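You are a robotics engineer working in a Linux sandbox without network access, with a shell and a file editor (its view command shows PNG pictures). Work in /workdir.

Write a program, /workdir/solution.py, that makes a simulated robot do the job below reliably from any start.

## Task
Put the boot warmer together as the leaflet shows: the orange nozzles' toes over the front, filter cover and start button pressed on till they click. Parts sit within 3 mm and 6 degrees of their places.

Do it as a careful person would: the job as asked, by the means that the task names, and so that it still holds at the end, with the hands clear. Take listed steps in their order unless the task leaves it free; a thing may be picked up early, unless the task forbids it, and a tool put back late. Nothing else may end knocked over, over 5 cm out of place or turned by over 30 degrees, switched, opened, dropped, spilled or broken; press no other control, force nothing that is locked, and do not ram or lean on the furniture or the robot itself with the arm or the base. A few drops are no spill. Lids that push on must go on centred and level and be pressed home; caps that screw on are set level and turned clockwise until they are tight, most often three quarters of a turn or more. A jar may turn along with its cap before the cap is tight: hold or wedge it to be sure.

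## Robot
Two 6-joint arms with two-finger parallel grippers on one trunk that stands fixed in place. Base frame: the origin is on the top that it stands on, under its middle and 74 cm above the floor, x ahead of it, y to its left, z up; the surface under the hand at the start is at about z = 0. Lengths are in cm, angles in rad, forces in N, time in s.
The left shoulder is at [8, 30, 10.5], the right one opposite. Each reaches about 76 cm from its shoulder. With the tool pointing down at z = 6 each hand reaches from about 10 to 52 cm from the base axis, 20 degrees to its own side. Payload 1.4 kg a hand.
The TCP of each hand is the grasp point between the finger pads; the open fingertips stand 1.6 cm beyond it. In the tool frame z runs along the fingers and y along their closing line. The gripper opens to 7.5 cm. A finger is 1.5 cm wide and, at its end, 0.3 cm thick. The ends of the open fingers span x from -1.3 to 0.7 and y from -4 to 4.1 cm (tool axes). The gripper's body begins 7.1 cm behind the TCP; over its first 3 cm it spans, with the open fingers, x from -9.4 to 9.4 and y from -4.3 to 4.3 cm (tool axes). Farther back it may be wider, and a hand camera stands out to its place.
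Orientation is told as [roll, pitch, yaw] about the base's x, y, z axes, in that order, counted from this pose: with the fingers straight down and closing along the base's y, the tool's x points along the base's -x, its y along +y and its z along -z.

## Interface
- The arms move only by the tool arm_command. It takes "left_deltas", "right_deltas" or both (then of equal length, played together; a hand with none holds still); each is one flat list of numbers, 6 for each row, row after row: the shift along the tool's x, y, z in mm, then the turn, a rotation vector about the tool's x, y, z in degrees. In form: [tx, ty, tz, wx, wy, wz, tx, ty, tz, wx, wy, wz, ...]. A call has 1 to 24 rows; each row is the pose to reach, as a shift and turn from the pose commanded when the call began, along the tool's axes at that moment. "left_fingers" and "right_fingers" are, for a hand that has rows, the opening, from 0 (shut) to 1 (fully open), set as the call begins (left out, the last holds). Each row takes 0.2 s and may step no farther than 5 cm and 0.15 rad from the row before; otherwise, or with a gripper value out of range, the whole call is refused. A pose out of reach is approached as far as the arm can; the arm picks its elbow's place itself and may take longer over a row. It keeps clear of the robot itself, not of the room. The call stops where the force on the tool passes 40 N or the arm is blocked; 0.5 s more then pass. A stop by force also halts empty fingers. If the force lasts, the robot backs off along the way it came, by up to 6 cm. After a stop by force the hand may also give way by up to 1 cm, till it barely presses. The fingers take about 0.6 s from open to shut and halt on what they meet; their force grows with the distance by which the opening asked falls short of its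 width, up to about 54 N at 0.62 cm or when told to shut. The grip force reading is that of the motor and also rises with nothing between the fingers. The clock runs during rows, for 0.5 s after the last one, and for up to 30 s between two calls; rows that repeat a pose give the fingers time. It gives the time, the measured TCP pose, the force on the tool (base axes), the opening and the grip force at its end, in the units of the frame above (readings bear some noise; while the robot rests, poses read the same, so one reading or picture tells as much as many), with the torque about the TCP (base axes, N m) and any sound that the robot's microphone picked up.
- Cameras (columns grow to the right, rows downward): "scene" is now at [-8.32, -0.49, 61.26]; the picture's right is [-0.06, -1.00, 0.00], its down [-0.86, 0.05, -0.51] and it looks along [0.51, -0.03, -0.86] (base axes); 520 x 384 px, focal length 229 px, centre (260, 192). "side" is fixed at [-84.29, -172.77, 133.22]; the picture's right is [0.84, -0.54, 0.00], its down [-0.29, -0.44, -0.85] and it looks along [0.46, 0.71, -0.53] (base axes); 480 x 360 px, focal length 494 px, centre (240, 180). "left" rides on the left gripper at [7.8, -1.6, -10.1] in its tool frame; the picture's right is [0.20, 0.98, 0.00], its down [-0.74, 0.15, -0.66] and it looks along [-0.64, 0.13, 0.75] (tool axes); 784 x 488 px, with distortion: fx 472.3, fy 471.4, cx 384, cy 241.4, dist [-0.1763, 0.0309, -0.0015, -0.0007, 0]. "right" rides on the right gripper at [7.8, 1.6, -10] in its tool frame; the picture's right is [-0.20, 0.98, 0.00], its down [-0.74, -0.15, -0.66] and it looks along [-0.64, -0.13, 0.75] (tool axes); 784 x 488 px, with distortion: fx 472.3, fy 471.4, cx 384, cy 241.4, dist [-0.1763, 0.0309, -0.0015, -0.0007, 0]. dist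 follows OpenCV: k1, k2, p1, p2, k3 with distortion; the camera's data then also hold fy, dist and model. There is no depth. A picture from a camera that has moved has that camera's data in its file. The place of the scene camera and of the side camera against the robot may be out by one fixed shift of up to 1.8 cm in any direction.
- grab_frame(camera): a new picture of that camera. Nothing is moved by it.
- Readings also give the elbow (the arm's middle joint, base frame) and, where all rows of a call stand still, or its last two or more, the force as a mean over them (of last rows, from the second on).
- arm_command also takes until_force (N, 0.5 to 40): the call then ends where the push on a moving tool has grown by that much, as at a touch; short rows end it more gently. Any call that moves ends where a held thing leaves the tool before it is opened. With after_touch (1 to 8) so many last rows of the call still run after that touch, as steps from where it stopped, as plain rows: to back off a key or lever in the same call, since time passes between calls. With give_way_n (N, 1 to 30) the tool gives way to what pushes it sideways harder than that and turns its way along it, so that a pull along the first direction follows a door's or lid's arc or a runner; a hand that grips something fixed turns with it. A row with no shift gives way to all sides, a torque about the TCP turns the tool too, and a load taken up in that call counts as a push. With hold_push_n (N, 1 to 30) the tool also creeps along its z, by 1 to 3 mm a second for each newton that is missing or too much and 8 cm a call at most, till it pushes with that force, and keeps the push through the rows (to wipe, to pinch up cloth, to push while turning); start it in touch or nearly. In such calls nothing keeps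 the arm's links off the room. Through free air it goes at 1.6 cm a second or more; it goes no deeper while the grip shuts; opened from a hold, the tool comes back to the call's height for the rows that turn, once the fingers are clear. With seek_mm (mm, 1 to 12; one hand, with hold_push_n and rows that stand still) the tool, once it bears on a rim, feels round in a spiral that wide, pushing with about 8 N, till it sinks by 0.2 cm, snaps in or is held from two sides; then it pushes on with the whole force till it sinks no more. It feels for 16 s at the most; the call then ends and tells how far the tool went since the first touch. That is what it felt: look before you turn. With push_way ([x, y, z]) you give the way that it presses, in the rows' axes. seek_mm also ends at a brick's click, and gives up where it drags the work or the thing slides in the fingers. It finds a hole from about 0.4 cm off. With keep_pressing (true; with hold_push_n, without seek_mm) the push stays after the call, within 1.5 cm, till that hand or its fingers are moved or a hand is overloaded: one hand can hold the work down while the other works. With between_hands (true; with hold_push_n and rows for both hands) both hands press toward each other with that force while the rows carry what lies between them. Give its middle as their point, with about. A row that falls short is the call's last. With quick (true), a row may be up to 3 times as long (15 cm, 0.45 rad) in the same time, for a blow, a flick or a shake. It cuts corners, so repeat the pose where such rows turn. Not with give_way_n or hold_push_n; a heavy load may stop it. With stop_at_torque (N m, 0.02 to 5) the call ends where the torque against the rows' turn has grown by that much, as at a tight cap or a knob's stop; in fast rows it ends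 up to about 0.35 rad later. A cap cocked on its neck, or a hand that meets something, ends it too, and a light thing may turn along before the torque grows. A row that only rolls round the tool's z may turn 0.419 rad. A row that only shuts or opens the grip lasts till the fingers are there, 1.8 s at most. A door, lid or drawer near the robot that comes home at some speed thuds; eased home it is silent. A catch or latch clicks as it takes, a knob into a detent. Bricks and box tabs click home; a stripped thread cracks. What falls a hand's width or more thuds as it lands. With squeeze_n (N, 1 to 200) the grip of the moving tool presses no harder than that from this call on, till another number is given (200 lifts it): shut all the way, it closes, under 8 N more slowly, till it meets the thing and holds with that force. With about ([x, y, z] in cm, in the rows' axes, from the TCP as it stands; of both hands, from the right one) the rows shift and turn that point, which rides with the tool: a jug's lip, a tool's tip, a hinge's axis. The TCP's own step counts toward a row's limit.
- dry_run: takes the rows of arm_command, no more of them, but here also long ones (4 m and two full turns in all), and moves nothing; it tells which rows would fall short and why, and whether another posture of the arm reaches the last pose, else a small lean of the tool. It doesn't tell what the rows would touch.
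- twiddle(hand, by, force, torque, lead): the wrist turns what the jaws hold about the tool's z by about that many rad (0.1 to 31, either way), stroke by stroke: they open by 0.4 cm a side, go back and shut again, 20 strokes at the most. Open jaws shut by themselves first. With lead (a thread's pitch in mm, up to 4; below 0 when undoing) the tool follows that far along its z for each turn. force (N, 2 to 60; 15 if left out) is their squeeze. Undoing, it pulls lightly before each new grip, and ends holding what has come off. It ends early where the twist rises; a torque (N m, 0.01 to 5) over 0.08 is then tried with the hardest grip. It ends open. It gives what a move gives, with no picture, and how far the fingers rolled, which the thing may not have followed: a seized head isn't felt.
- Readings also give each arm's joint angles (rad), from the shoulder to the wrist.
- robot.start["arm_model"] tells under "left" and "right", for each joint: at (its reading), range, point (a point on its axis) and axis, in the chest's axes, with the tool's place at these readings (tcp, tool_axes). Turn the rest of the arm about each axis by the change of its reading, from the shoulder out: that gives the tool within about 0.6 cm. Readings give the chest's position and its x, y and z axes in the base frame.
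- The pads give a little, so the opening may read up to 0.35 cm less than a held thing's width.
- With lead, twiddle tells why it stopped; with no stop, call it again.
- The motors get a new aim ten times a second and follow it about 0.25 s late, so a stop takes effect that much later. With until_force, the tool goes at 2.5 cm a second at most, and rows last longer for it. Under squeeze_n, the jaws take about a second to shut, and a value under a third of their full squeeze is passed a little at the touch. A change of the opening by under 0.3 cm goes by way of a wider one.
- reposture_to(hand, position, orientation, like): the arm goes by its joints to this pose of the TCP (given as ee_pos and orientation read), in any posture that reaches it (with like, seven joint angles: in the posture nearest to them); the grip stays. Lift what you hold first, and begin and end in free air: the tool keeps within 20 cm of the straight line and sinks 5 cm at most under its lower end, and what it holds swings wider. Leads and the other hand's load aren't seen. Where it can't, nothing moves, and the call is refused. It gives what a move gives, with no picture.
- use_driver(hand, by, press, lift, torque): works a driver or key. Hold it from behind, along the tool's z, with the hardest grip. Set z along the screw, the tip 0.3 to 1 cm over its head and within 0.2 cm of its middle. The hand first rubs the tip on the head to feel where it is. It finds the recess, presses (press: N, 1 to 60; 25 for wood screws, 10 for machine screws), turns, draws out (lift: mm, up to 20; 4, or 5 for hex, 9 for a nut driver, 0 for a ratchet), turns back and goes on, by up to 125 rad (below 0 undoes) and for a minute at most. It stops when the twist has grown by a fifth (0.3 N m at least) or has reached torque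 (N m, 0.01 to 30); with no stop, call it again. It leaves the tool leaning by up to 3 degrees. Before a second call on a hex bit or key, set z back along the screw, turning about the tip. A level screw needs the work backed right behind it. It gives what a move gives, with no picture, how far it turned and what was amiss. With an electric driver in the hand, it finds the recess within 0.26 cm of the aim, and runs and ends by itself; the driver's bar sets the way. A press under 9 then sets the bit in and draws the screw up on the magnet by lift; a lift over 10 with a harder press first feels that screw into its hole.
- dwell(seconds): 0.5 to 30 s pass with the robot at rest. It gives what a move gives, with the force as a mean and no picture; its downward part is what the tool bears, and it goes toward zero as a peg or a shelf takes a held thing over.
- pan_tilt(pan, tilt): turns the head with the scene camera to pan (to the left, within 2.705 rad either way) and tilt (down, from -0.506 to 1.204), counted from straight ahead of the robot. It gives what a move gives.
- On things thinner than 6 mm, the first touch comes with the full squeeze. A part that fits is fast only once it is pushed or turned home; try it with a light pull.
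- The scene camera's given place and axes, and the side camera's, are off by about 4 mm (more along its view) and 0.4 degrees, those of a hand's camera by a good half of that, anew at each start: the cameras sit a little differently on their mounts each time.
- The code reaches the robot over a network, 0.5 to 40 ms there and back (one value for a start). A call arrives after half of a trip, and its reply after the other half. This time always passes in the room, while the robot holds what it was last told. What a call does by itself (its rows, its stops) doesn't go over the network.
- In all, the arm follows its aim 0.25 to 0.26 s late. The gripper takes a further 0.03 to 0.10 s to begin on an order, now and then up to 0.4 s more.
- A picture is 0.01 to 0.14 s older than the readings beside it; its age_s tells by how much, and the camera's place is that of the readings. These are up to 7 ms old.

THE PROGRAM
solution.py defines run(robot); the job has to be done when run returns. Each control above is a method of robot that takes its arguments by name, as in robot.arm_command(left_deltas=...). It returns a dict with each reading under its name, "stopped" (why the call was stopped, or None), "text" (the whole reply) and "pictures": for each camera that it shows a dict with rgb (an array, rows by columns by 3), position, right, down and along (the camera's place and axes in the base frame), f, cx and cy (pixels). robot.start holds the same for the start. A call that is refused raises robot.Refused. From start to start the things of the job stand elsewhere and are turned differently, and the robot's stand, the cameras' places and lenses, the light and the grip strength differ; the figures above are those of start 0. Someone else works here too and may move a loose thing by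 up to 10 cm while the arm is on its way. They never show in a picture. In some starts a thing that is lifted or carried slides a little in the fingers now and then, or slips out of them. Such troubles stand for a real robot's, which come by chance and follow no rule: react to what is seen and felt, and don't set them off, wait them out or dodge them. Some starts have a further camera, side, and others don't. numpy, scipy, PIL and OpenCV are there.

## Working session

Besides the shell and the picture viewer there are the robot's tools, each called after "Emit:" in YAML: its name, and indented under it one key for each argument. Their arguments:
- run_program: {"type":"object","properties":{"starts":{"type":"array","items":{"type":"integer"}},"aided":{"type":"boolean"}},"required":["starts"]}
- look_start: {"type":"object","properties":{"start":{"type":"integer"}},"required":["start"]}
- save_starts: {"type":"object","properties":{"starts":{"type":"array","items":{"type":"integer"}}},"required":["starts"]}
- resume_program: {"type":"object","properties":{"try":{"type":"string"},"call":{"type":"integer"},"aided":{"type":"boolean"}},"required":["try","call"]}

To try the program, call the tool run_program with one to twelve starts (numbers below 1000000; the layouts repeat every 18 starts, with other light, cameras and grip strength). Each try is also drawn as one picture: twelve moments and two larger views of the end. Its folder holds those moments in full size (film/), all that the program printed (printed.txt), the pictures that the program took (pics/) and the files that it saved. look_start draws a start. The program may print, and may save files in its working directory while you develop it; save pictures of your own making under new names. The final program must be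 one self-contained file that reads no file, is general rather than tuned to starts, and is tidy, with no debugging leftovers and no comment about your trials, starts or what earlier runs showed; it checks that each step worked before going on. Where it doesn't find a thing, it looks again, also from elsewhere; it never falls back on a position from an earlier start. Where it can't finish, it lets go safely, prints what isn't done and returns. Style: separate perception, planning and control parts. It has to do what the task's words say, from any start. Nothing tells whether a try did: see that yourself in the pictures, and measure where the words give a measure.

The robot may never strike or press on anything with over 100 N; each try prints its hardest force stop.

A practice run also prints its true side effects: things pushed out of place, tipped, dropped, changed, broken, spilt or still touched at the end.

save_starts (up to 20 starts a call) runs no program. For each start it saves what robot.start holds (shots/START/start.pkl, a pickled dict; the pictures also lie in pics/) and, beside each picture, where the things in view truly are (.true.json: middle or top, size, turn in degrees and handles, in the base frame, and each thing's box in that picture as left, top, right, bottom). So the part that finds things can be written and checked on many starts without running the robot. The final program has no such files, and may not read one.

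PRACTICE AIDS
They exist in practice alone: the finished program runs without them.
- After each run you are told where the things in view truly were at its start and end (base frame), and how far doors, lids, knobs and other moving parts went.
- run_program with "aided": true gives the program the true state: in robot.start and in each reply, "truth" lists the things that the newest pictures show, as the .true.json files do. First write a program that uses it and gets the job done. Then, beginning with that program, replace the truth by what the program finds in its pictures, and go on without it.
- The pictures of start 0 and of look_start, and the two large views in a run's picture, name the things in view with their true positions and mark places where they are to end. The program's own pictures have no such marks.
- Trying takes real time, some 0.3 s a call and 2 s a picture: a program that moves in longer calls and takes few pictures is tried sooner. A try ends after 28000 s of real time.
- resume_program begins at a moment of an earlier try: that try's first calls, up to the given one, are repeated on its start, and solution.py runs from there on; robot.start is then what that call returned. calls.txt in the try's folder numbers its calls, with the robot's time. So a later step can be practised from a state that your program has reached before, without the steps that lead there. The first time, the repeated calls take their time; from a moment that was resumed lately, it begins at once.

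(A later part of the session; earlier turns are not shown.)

Emit:
run_program:
  starts: [210,211,212,213,214,215,216,217,218,219]
  aided: true

```text
start 210: the program ran to its end; ended at 703 s after 416 calls; force stops 0; side effects: none; picture: runs/032_start210/film.png
truly, at the start (base frame, cm): boot warmer base middle [35.0, 16.4, 3.6], turned -91.0 degrees; drip pan middle [37.8, 36.9, 0.8], turned 0.0 degrees; long grey tube middle [58.1, 56.1, 5.2], turned -117.0 degrees; long grey tube middle [52.0, 45.2, 5.2], turned 42.0 degrees; long grey tube middle [48.0, 10.3, 5.2], turned 87.0 degrees; long grey tube middle [42.2, -3.2, 5.2], turned -1.0 degrees; short black tube middle [49.2, 23.7, 3.7], turned 102.0 degrees; orange boot nozzle middle [18.4, 39.3, 3.2], turned -108.0 degrees; teal glove nozzle middle [32.8, 46.9, 3.4], turned -116.0 degrees; short black tube middle [13.9, -3.7, 3.7], turned 76.0 degrees; orange boot nozzle middle [39.2, -12.8, 3.2], turned -115.0 degrees; teal glove nozzle middle [33.2, -4.3, 3.4], turned -131.0 degrees; air filter middle [25.4, -3.5, 1.6], turned 119.0 degrees; cedar cartridge middle [14.6, 16.2, 1.6], turned -101.0 degrees; filter cover middle [33.8, -21.5, 1.9], turned 17.0 degrees; start button middle [39.3, 55.4, 0.9], turned -67.0 degrees
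truly, at the end (base frame, cm): boot warmer base middle [35.0, 16.4, 3.6], turned -91.0 degrees; drip pan middle [39.1, 16.4, 5.8], turned -91.0 degrees; long grey tube middle [39.1, 5.5, 10.6], turned -139.0 degrees; long grey tube middle [39.3, 27.1, 10.6], turned 24.0 degrees; long grey tube middle [39.2, 19.9, 10.6], turned 103.0 degrees; long grey tube middle [39.2, 12.8, 10.6], turned 29.0 degrees; short black tube middle [39.1, 5.5, 17.6], turned 119.0 degrees; orange boot nozzle middle [38.1, 27.1, 22.6], turned -91.0 degrees; teal glove nozzle middle [39.3, 19.9, 17.3], turned 180.0 degrees; short black tube middle [39.4, 27.0, 17.6], turned 139.0 degrees; orange boot nozzle middle [37.8, 5.6, 22.6], turned -91.0 degrees; teal glove nozzle middle [39.2, 12.7, 17.3], turned -113.0 degrees; air filter middle [30.4, 25.4, 6.6], turned 154.0 degrees; cedar cartridge middle [30.3, 21.1, 6.6], turned -114.0 degrees; filter cover middle [30.3, 23.4, 6.9], turned 90.0 degrees; start button middle [29.9, 6.9, 5.9], turned -146.0 degrees
Setback: the orange nozzle has moved.
The boot warmer is put together.

start 211: the program ran to its end; ended at 3066 s after 734 calls; force stops 0; side effects: none; picture: runs/032_start211/film.png
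truly, at the start (base frame, cm): boot warmer base middle [30.8, -4.4, 3.6], turned -90.0 degrees; drip pan middle [19.9, 17.7, 0.8], turned 0.0 degrees; long grey tube middle [41.6, 37.1, 5.2], turned 133.0 degrees; long grey tube middle [28.7, 40.9, 5.2], turned 74.0 degrees; long grey tube middle [44.4, -12.3, 5.2], turned 164.0 degrees; long grey tube middle [9.3, -6.1, 5.2], turned -50.0 degrees; short black tube middle [39.3, 19.2, 3.7], turned -120.0 degrees; orange boot nozzle middle [22.5, 24.6, 3.2], turned -94.0 degrees; teal glove nozzle middle [35.4, 26.9, 3.4], turned -86.0 degrees; short black tube middle [4.2, -16.1, 3.7], turned -73.0 degrees; orange boot nozzle middle [38.4, -29.0, 3.2], turned 105.0 degrees; teal glove nozzle middle [27.7, -23.9, 3.4], turned 97.0 degrees; air filter middle [14.8, -15.9, 1.6], turned -109.0 degrees; cedar cartridge middle [25.8, -38.1, 1.6], turned -52.0 degrees; filter cover middle [16.4, -46.3, 1.9], turned 83.0 degrees; start button middle [29.6, 26.5, 0.9], turned -13.0 degrees
truly, at the end (base frame, cm): boot warmer base middle [30.8, -4.4, 3.6], turned -90.0 degrees; drip pan middle [35.1, -4.5, 5.8], turned -90.0 degrees; long grey tube middle [35.0, 6.4, 10.6], turned 77.0 degrees; long grey tube middle [35.0, -0.8, 10.6], turned 6.0 degrees; long grey tube middle [35.0, -8.0, 10.6], turned -125.0 degrees; long grey tube middle [35.0, -15.2, 10.6], turned -103.0 degrees; short black tube middle [34.9, -15.1, 17.6], turned -103.0 degrees; orange boot nozzle middle [33.6, -15.2, 22.6], turned -90.0 degrees; teal glove nozzle middle [35.0, -7.9, 17.3], turned -119.0 degrees; short black tube middle [35.1, 6.3, 17.6], turned -140.0 degrees; orange boot nozzle middle [16.5, 0.6, 3.2], turned -150.0 degrees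; teal glove nozzle middle [35.1, -0.8, 17.3], turned 128.0 degrees; air filter middle [26.0, 4.6, 6.6], turned -51.0 degrees; cedar cartridge middle [26.1, 0.2, 6.6], turned 30.0 degrees; filter cover middle [26.0, 2.6, 6.9], turned -90.0 degrees; start button middle [25.8, -13.9, 5.9], turned -79.0 degrees
Setback: the left arm cannot reach that far.
Setback: the filter cover has moved.
Setback: the grey tube has moved.
Setback: row 1 steps farther than a row can; nothing moved.
Setback: the orange nozzle has moved.
Setback: the orange nozzle has moved.
Setback: the orange nozzle has moved.
Setback: the orange nozzle has moved.
Setback: the orange nozzle has moved.
Setback: the orange nozzle has moved.
Setback: the orange nozzle is not where it was.
Setback: the orange nozzle is not where it was.
Setback: the orange nozzle is not where it was.
Cannot go on: a part is not to be found.
Not done: orange nozzle.

start 212: the program ran to its end; ended at 895 s after 552 calls; force stops 0; side effects: none; picture: runs/032_start212/film.png
truly, at the start (base frame, cm): boot warmer base middle [23.3, -6.6, 3.6], turned 167.0 degrees; drip pan middle [32.7, 11.5, 0.8], turned -5.0 degrees; long grey tube middle [46.6, 21.6, 5.2], turned -53.0 degrees; long grey tube middle [22.2, 35.9, 5.2], turned 2.0 degrees; long grey tube middle [28.3, -24.0, 5.2], turned -43.0 degrees; long grey tube middle [46.2, -52.3, 5.2], turned -112.0 degrees; short black tube middle [39.2, 19.9, 3.7], turned 107.0 degrees; orange boot nozzle middle [25.5, 20.8, 3.2], turned -94.0 degrees; teal glove nozzle middle [36.8, 29.5, 3.4], turned 20.0 degrees; short black tube middle [39.5, -26.5, 3.7], turned 127.0 degrees; orange boot nozzle middle [31.6, -36.7, 3.2], turned -96.0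 degrees; teal glove nozzle middle [30.5, -30.5, 3.4], turned -84.0 degrees; air filter middle [13.0, -23.9, 1.6], turned -72.0 degrees; cedar cartridge middle [40.3, -44.6, 1.6], turned -40.0 degrees; filter cover middle [25.3, -48.8, 1.9], turned 67.0 degrees; start button middle [11.8, 17.1, 0.9], turned -93.0 degrees
truly, at the end (base frame, cm): boot warmer base middle [23.3, -6.6, 3.6], turned 167.0 degrees; drip pan middle [22.4, -10.6, 5.8], turned -13.0 degrees; long grey tube middle [18.8, -9.9, 10.6], turned -107.0 degrees; long grey tube middle [11.8, -8.2, 10.6], turned -125.0 degrees; long grey tube middle [32.9, -13.2, 10.6], turned -24.0 degrees; long grey tube middle [25.9, -11.5, 10.6], turned -19.0 degrees; short black tube middle [11.8, -8.2, 17.6], turned 89.0 degrees; orange boot nozzle middle [33.2, -11.9, 22.6], turned 167.0 degrees; teal glove nozzle middle [26.0, -11.6, 17.3], turned -43.0 degrees; short black tube middle [32.9, -13.1, 17.6], turned 145.0 degrees; orange boot nozzle middle [12.1, -7.0, 22.6], turned 167.0 degrees; teal glove nozzle middle [18.8, -9.9, 17.3], turned -100.0 degrees; cedar cartridge middle [28.9, -3.0, 6.6], turned 21.0 degrees; filter cover middle [31.2, -3.5, 6.9], turned 167.0 degrees; start button middle [15.2, 0.4, 5.9], turned -140.0 degrees; light switch rocker middle [68.5, 25.0, 45.3], turned to 7.0 degrees (shut -7.0, open 7.0)
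truly, parts that move: light switch rocker turns from -7 (shut) to 7 (open) degrees: 7 at the start, 7 to 7 on the way, 7 at the end
Setback: the air filter does not go in.
Setback: the grey tube has moved.
The boot warmer is put together.

start 213: the program ran to its end; ended at 794 s after 458 calls; force stops 0; side effects: none; picture: runs/032_start213/film.png
truly, at the start (base frame, cm): boot warmer base middle [34.8, -14.0, 3.6], turned -89.0 degrees; drip pan middle [45.4, 18.5, 0.8], turned 98.0 degrees; long grey tube middle [49.7, -2.0, 5.2], turned 104.0 degrees; long grey tube middle [20.1, -6.4, 5.2], turned 103.0 degrees; long grey tube middle [43.8, -38.7, 5.2], turned -156.0 degrees; long grey tube middle [20.8, -33.9, 5.2], turned -147.0 degrees; short black tube middle [14.6, 18.6, 3.7], turned -135.0 degrees; orange boot nozzle middle [14.1, 9.1, 3.2], turned -122.0 degrees; teal glove nozzle middle [22.5, 17.0, 3.4], turned -144.0 degrees; short black tube middle [56.3, -41.7, 3.7], turned 18.0 degrees; orange boot nozzle middle [34.2, -42.7, 3.2], turned 124.0 degrees; teal glove nozzle middle [35.4, -33.9, 3.4], turned -91.0 degrees; air filter middle [16.6, -23.9, 1.6], turned -80.0 degrees; cedar cartridge middle [10.9, -42.5, 1.6], turned 77.0 degrees; filter cover middle [31.1, -57.0, 1.9], turned 126.0 degrees; start button middle [35.9, 17.9, 0.9], turned 36.0 degrees
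truly, at the end (base frame, cm): boot warmer base middle [34.8, -14.0, 3.6], turned -89.0 degrees; drip pan middle [39.1, -13.9, 5.8], turned 91.0 degrees; long grey tube middle [38.8, -3.2, 10.6], turned 91.0 degrees; long grey tube middle [39.1, -17.6, 10.6], turned 43.0 degrees; long grey tube middle [39.3, -24.7, 10.6], turned -126.0 degrees; long grey tube middle [39.0, -10.4, 10.6], turned -81.0 degrees; short black tube middle [38.8, -3.1, 17.6], turned -146.0 degrees; orange boot nozzle middle [38.0, -24.7, 22.6], turned -91.0 degrees; teal glove nozzle middle [39.1, -17.6, 17.3], turned 139.0 degrees; short black tube middle [39.3, -24.7, 17.6], turned 28.0 degrees; orange boot nozzle middle [37.6, -3.1, 22.6], turned -89.0 degrees; teal glove nozzle middle [39.0, -10.3, 17.3], turned -120.0 degrees; air filter middle [29.8, -5.0, 6.6], turned -140.0 degrees; filter cover middle [29.9, -7.1, 6.9], turned -89.0 degrees; start button middle [30.1, -23.6, 6.0], turned 2.0 degrees
The boot warmer is put together.

start 214: the program ran to its end; ended at 825 s after 487 calls; force stops 0; side effects: none; picture: runs/032_start214/film.png
truly, at the start (base frame, cm): boot warmer base middle [39.1, -23.1, 3.6], turned -86.0 degrees; drip pan middle [37.8, -3.1, 0.8], turned 0.0 degrees; long grey tube middle [46.0, 7.8, 5.2], turned -54.0 degrees; long grey tube middle [52.7, 19.3, 5.2], turned 24.0 degrees; long grey tube middle [48.8, -50.2, 5.2], turned 95.0 degrees; long grey tube middle [14.4, -33.1, 5.2], turned 85.0 degrees; short black tube middle [7.8, -9.3, 3.7], turned 59.0 degrees; orange boot nozzle middle [28.9, 5.3, 3.2], turned 152.0 degrees; teal glove nozzle middle [37.1, 12.7, 3.4], turned -71.0 degrees; short black tube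 middle [11.7, -47.1, 3.7], turned -78.0 degrees; orange boot nozzle middle [29.2, -53.1, 3.2], turned -78.0 degrees; teal glove nozzle middle [36.6, -43.8, 3.4], turned -89.0 degrees; air filter middle [19.8, -45.1, 1.6], turned 9.0 degrees; cedar cartridge middle [25.2, -60.4, 1.6], turned -38.0 degrees; filter cover middle [41.5, -58.9, 1.9], turned -25.0 degrees; start button middle [36.3, 19.6, 0.9], turned -53.0 degrees
truly, at the end (base frame, cm): boot warmer base middle [39.1, -23.1, 3.6], turned -86.0 degrees; drip pan middle [43.2, -22.7, 5.8], turned 93.0 degrees; long grey tube middle [43.9, -33.6, 10.6], turned -113.0 degrees; long grey tube middle [43.5, -26.4, 10.6], turned -34.0 degrees; long grey tube middle [43.0, -19.3, 10.6], turned 136.0 degrees; long grey tube middle [42.6, -12.0, 10.6], turned -77.0 degrees; short black tube middle [43.9, -33.5, 17.6], turned 2.0 degrees; orange boot nozzle middle [41.4, -12.1, 22.6], turned -85.0 degrees; teal glove nozzle middle [43.5, -26.4, 17.3], turned -151.0 degrees; short black tube middle [42.6, -12.0, 17.6], turned 33.0 degrees; orange boot nozzle middle [42.6, -33.5, 22.6], turned -87.0 degrees; teal glove nozzle middle [43.0, -19.3, 17.3], turned -97.0 degrees; air filter middle [33.7, -14.3, 6.6], turned 98.0 degrees; cedar cartridge middle [33.9, -18.7, 6.6], turned 42.0 degrees; filter cover middle [33.9, -16.4, 6.9], turned 93.0 degrees; start button middle [34.7, -32.9, 5.9], turned -74.0 degrees
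Setback: the right arm has met something.
Setback: the right arm has met something.
Setback: the right arm has met something.
Setback: the right arm has met something.
Setback: the right arm has met something.
The boot warmer is put together.

start 215: the program ran to its end; ended at 763 s after 467 calls; force stops 0; side effects: none; picture: runs/032_start215/film.png
truly, at the start (base frame, cm): boot warmer base middle [28.9, -15.4, 3.6], turned 176.0 degrees; drip pan middle [27.2, 8.2, 0.8], turned 9.0 degrees; long grey tube middle [38.8, 21.4, 5.2], turned 1.0 degrees; long grey tube middle [9.0, 7.6, 5.2], turned 13.0 degrees; long grey tube middle [35.1, -44.6, 5.2], turned 110.0 degrees; long grey tube middle [49.3, -27.4, 5.2], turned 75.0 degrees; short black tube middle [56.6, 26.5, 3.7], turned 136.0 degrees; orange boot nozzle middle [22.1, 20.0, 3.2], turned 157.0 degrees; teal glove nozzle middle [41.0, 32.0, 3.4], turned -87.0 degrees; short black tube middle [51.2, -52.8, 3.7], turned 149.0 degrees; orange boot nozzle middle [41.8, -36.8, 3.2], turned -92.0 degrees; teal glove nozzle middle [36.7, -30.2, 3.4], turned -109.0 degrees; air filter middle [27.9, -35.2, 1.6], turned -116.0 degrees; cedar cartridge middle [43.1, -53.6, 1.6], turned 99.0 degrees; filter cover middle [25.1, -51.2, 1.9], turned 170.0 degrees; start button middle [32.5, 26.9, 0.9], turned -54.0 degrees
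truly, at the end (base frame, cm): boot warmer base middle [28.9, -15.4, 3.6], turned 176.0 degrees; drip pan middle [28.6, -19.6, 5.8], turned -4.0 degrees; long grey tube middle [25.1, -19.3, 10.6], turned -81.0 degrees; long grey tube middle [17.9, -18.8, 10.6], turned -38.0 degrees; long grey tube middle [32.2, -19.8, 10.6], turned 169.0 degrees; long grey tube middle [39.4, -20.3, 10.6], turned 81.0 degrees; short black tube middle [17.8, -18.8, 17.6], turned 55.0 degrees; orange boot nozzle middle [18.0, -17.4, 22.6], turned 175.0 degrees; teal glove nozzle middle [32.2, -19.9, 17.3], turned -159.0 degrees; short black tube middle [39.4, -20.3, 17.6], turned 145.0 degrees; orange boot nozzle middle [39.4, -19.1, 22.6], turned 177.0 degrees; teal glove nozzle middle [25.1, -19.4, 17.3], turned -109.0 degrees; air filter middle [38.3, -11.2, 6.6], turned -73.0 degrees; cedar cartridge middle [33.9, -10.9, 6.6], turned 151.0 degrees; filter cover middle [36.2, -11.1, 6.9], turned 176.0 degrees; start button middle [19.8, -9.8, 5.9], turned -145.0 degrees
Setback: the black tube has moved.
The boot warmer is put together.

start 216: the program ran to its end; ended at 742 s after 459 calls; force stops 0; side effects: none; picture: runs/032_start216/film.png
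truly, at the start (base frame, cm): boot warmer base middle [32.5, -10.4, 3.6], turned -169.0 degrees; drip pan middle [35.4, 7.9, 0.8], turned -3.0 degrees; long grey tube middle [45.7, 22.8, 5.2], turned 136.0 degrees; long grey tube middle [7.7, 14.9, 5.2], turned -146.0 degrees; long grey tube middle [17.3, -38.9, 5.2], turned 23.0 degrees; long grey tube middle [50.1, -42.5, 5.2], turned -57.0 degrees; short black tube middle [25.3, 36.1, 3.7], turned -178.0 degrees; orange boot nozzle middle [23.5, 16.8, 3.2], turned -104.0 degrees; teal glove nozzle middle [37.9, 19.4, 3.4], turned -91.0 degrees; short black tube middle [22.8, -28.9, 3.7], turned -133.0 degrees; orange boot nozzle middle [29.6, -44.0, 3.2], turned -95.0 degrees; teal glove nozzle middle [35.8, -37.5, 3.4], turned -76.0 degrees; air filter middle [30.3, -28.5, 1.6], turned -110.0 degrees; cedar cartridge middle [49.7, -34.7, 1.6], turned -58.0 degrees; filter cover middle [40.5, -51.3, 1.9], turned 95.0 degrees; start button middle [23.7, 23.0, 0.9], turned -87.0 degrees
truly, at the end (base frame, cm): boot warmer base middle [32.5, -10.4, 3.6], turned -169.0 degrees; drip pan middle [33.4, -14.5, 5.8], turned 11.0 degrees; long grey tube middle [29.8, -15.3, 10.6], turned 74.0 degrees; long grey tube middle [36.9, -13.8, 10.6], turned 131.0 degrees; long grey tube middle [22.8, -16.7, 10.6], turned 93.0 degrees; long grey tube middle [43.9, -12.4, 10.6], turned -2.0 degrees; short black tube middle [22.7, -16.7, 17.6], turned 65.0 degrees; orange boot nozzle middle [22.4, -15.5, 22.6], turned -169.0 degrees; teal glove nozzle middle [36.9, -13.9, 17.3], turned -122.0 degrees; short black tube middle [43.9, -12.3, 17.6], turned -95.0 degrees; orange boot nozzle middle [43.6, -11.0, 22.6], turned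 -167.0 degrees; teal glove nozzle middle [29.8, -15.3, 17.3], turned -75.0 degrees; air filter middle [40.5, -3.8, 6.6], turned -70.0 degrees; cedar cartridge middle [36.2, -4.8, 6.6], turned -5.0 degrees; filter cover middle [38.4, -4.3, 6.9], turned -168.0 degrees; start button middle [22.2, -7.4, 5.9], turned 142.0 degrees
Setback: the grey tube has moved.
The boot warmer is put together.

start 217: the program ran to its end; ended at 1035 s after 653 calls; force stops 0; side effects: none; picture: runs/032_start217/film.png
truly, at the start (base frame, cm): boot warmer base middle [34.3, 18.4, 3.6], turned 167.0 degrees; drip pan middle [41.3, 38.7, 0.8], turned -2.0 degrees; long grey tube middle [46.4, 48.1, 5.2], turned 176.0 degrees; long grey tube middle [14.7, 61.9, 5.2], turned 14.0 degrees; long grey tube middle [48.3, -5.2, 5.2], turned 18.0 degrees; long grey tube middle [34.6, 2.4, 5.2], turned -92.0 degrees; short black tube middle [33.5, 64.7, 3.7], turned 137.0 degrees; orange boot nozzle middle [21.3, 42.4, 3.2], turned -68.0 degrees; teal glove nozzle middle [22.6, 51.0, 3.4], turned -91.0 degrees; short black tube middle [30.8, -21.3, 3.7], turned -166.0 degrees; orange boot nozzle middle [26.0, -14.6, 3.2], turned -104.0 degrees; teal glove nozzle middle [41.5, -7.2, 3.4], turned -170.0 degrees; air filter middle [20.1, 1.4, 1.6], turned -96.0 degrees; cedar cartridge middle [48.1, 1.0, 1.6], turned 35.0 degrees; filter cover middle [44.5, -21.5, 1.9], turned 173.0 degrees; start button middle [26.0, 57.4, 0.9], turned -128.0 degrees
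truly, at the end (base frame, cm): boot warmer base middle [34.3, 18.4, 3.6], turned 167.0 degrees; drip pan middle [33.4, 14.3, 5.8], turned -13.0 degrees; long grey tube middle [29.9, 15.1, 10.6], turned 132.0 degrees; long grey tube middle [43.9, 12.0, 10.6], turned -89.0 degrees; long grey tube middle [22.8, 16.7, 10.6], turned 69.0 degrees; long grey tube middle [36.9, 13.5, 10.6], turned -72.0 degrees; short black tube middle [43.9, 11.9, 17.6], turned 84.0 degrees; orange boot nozzle middle [23.2, 18.1, 22.6], turned 168.0 degrees; teal glove nozzle middle [29.8, 15.0, 17.3], turned 170.0 degrees; short black tube middle [22.9, 16.7, 17.6], turned -135.0 degrees; orange boot nozzle middle [44.2, 13.3, 22.6], turned 167.0 degrees; teal glove nozzle middle [36.9, 13.5, 17.3], turned -149.0 degrees; air filter middle [44.3, 21.2, 6.6], turned -40.0 degrees; cedar cartridge middle [39.9, 22.1, 6.6], turned 12.0 degrees; filter cover middle [42.1, 21.6, 6.9], turned -13.0 degrees; start button middle [26.1, 25.4, 5.9], turned 172.0 degrees
Setback: the cedar cartridge does not go in.
Setback: the cedar cartridge does not go in.
The boot warmer is put together.

start 218: the program ran to its end; ended at 678 s after 408 calls; force stops 0; side effects: none; picture: runs/032_start218/film.png
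truly, at the start (base frame, cm): boot warmer base middle [16.3, 1.2, 3.6], turned -85.0 degrees; drip pan middle [35.0, 1.0, 0.8], turned 84.0 degrees; long grey tube middle [46.9, 5.9, 5.2], turned -43.0 degrees; long grey tube middle [20.4, 24.0, 5.2], turned 67.0 degrees; long grey tube middle [20.7, -20.1, 5.2], turned 155.0 degrees; long grey tube middle [40.5, -52.1, 5.2], turned -28.0 degrees; short black tube middle [36.8, 40.9, 3.7], turned 125.0 degrees; orange boot nozzle middle [29.5, 23.4, 3.2], turned -83.0 degrees; teal glove nozzle middle [37.7, 33.0, 3.4], turned 122.0 degrees; short black tube middle [55.8, -32.8, 3.7], turned 13.0 degrees; orange boot nozzle middle [37.9, -32.5, 3.2], turned -76.0 degrees; teal glove nozzle middle [40.2, -20.8, 3.4], turned -115.0 degrees; air filter middle [30.1, -32.0, 1.6], turned -81.0 degrees; cedar cartridge middle [25.6, -41.8, 1.6], turned 73.0 degrees; filter cover middle [34.9, -42.4, 1.9], turned -87.0 degrees; start button middle [22.4, 32.2, 0.9], turned -85.0 degrees
truly, at the end (base frame, cm): boot warmer base middle [16.3, 1.2, 3.6], turned -85.0 degrees; drip pan middle [20.5, 1.4, 5.8], turned 95.0 degrees; long grey tube middle [19.6, 12.4, 10.6], turned -60.0 degrees; long grey tube middle [21.4, -9.2, 10.6], turned -4.0 degrees; long grey tube middle [20.1, 5.1, 10.6], turned -155.0 degrees; long grey tube middle [20.7, -2.0, 10.6], turned 66.0 degrees; short black tube middle [19.5, 12.4, 17.6], turned 48.0 degrees; orange boot nozzle middle [18.3, 12.3, 22.6], turned -85.0 degrees; teal glove nozzle middle [20.7, -2.0, 17.3], turned 51.0 degrees; short black tube middle [21.4, -9.2, 17.6], turned 54.0 degrees; orange boot nozzle middle [20.0, -9.2, 22.6], turned -86.0 degrees; teal glove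 nozzle middle [20.2, 5.1, 17.3], turned -37.0 degrees; air filter middle [10.8, 9.9, 6.6], turned 4.0 degrees; cedar cartridge middle [11.2, 5.5, 6.6], turned 180.0 degrees; filter cover middle [10.9, 7.8, 6.9], turned 95.0 degrees; start button middle [12.1, -8.7, 5.9], turned 162.0 degrees
The boot warmer is put together.

start 219: the program ran to its end; ended at 792 s after 464 calls; force stops 0; side effects: none; picture: runs/032_start219/film.png
truly, at the start (base frame, cm): boot warmer base middle [26.1, 3.2, 3.6], turned 157.0 degrees; drip pan middle [37.8, 26.9, 0.8], turned 0.0 degrees; long grey tube middle [16.7, 25.8, 5.2], turned 24.0 degrees; long grey tube middle [45.4, 48.0, 5.2], turned -82.0 degrees; long grey tube middle [43.6, -15.6, 5.2], turned 140.0 degrees; long grey tube middle [28.0, -23.7, 5.2], turned 77.0 degrees; short black tube middle [13.1, 47.6, 3.7], turned -138.0 degrees; orange boot nozzle middle [21.4, 36.8, 3.2], turned -99.0 degrees; teal glove nozzle middle [36.2, 36.8, 3.4], turned -87.0 degrees; short black tube middle [42.8, -44.4, 3.7], turned 139.0 degrees; orange boot nozzle middle [39.2, -23.6, 3.2], turned -100.0 degrees; teal glove nozzle middle [34.5, -15.9, 3.4], turned 99.0 degrees; air filter middle [21.6, -14.6, 1.6], turned -120.0 degrees; cedar cartridge middle [48.8, -24.1, 1.6], turned -51.0 degrees; filter cover middle [25.2, -32.4, 1.9], turned -9.0 degrees; start button middle [28.7, 37.8, 0.9], turned -63.0 degrees
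truly, at the end (base frame, cm): boot warmer base middle [26.1, 3.3, 3.6], turned 157.0 degrees; drip pan middle [24.5, -0.7, 5.8], turned -23.0 degrees; long grey tube middle [14.5, 3.5, 10.6], turned -176.0 degrees; long grey tube middle [27.8, -2.1, 10.6], turned -166.0 degrees; long grey tube middle [21.2, 0.8, 10.6], turned -177.0 degrees; long grey tube middle [34.5, -4.8, 10.6], turned 96.0 degrees; short black tube middle [14.5, 3.6, 17.6], turned 57.0 degrees; orange boot nozzle middle [15.0, 4.8, 22.6], turned 158.0 degrees; teal glove nozzle middle [27.7, -2.1, 17.3], turned -167.0 degrees; short black tube middle [34.5, -4.7, 17.6], turned -128.0 degrees; orange boot nozzle middle [35.0, -3.5, 22.6], turned 158.0 degrees; teal glove nozzle middle [21.2, 0.8, 17.3], turned 141.0 degrees; air filter middle [36.4, 4.1, 6.6], turned -79.0 degrees; cedar cartridge middle [32.3, 6.0, 6.6], turned -14.0 degrees; filter cover middle [34.4, 5.0, 6.9], turned 158.0 degrees; start button middle [19.3, 11.5, 5.9], turned -119.0 degrees
The boot warmer is put together.
```

```bash
cd /workdir; ls; ls runs | tail -15
```

```text
build.py
dev
pics
runs
shots
solution.py
src
start0
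truth.py
v
030_start209
031_start200
031_start206
031_start208
031_start209
032_start210
032_start211
032_start212
032_start213
032_start214
032_start215
032_start216
032_start217
032_start218
032_start219
```

```bash
cd /workdir; ls runs/032_start211; wc -l runs/032_start211/log.txt; grep -n SETBACK runs/032_start211/log.txt; cat runs/032_start211/printed.txt | tail -30
```

```text
calls.txt
ck
film
film.png
log.txt
looks.pkl
moves.pkl
ov
pics
printed.txt
solution.py
959 runs/032_start211/log.txt
48:SETBACK the left arm cannot reach that far
126:SETBACK the filter cover has moved
259:SETBACK the grey tube has moved
438:SETBACK row 1 steps farther than a row can; nothing moved
571:SETBACK the orange nozzle has moved
594:SETBACK the orange nozzle has moved
605:SETBACK the orange nozzle has moved
619:SETBACK the orange nozzle has moved
632:SETBACK the orange nozzle has moved
642:SETBACK the orange nozzle has moved
651:SETBACK the orange nozzle is not where it was
726:SETBACK the orange nozzle is not where it was
794:SETBACK the orange nozzle is not where it was
Setback: the left arm cannot reach that far.
Setback: the filter cover has moved.
Setback: the grey tube has moved.
Setback: row 1 steps farther than a row can; nothing moved.
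Setback: the orange nozzle has moved.
Setback: the orange nozzle has moved.
Setback: the orange nozzle has moved.
Setback: the orange nozzle has moved.
Setback: the orange nozzle has moved.
Setback: the orange nozzle has moved.
Setback: the orange nozzle is not where it was.
Setback: the orange nozzle is not where it was.
Setback: the orange nozzle is not where it was.
Cannot go on: a part is not to be found.
Not done: orange nozzle.
```

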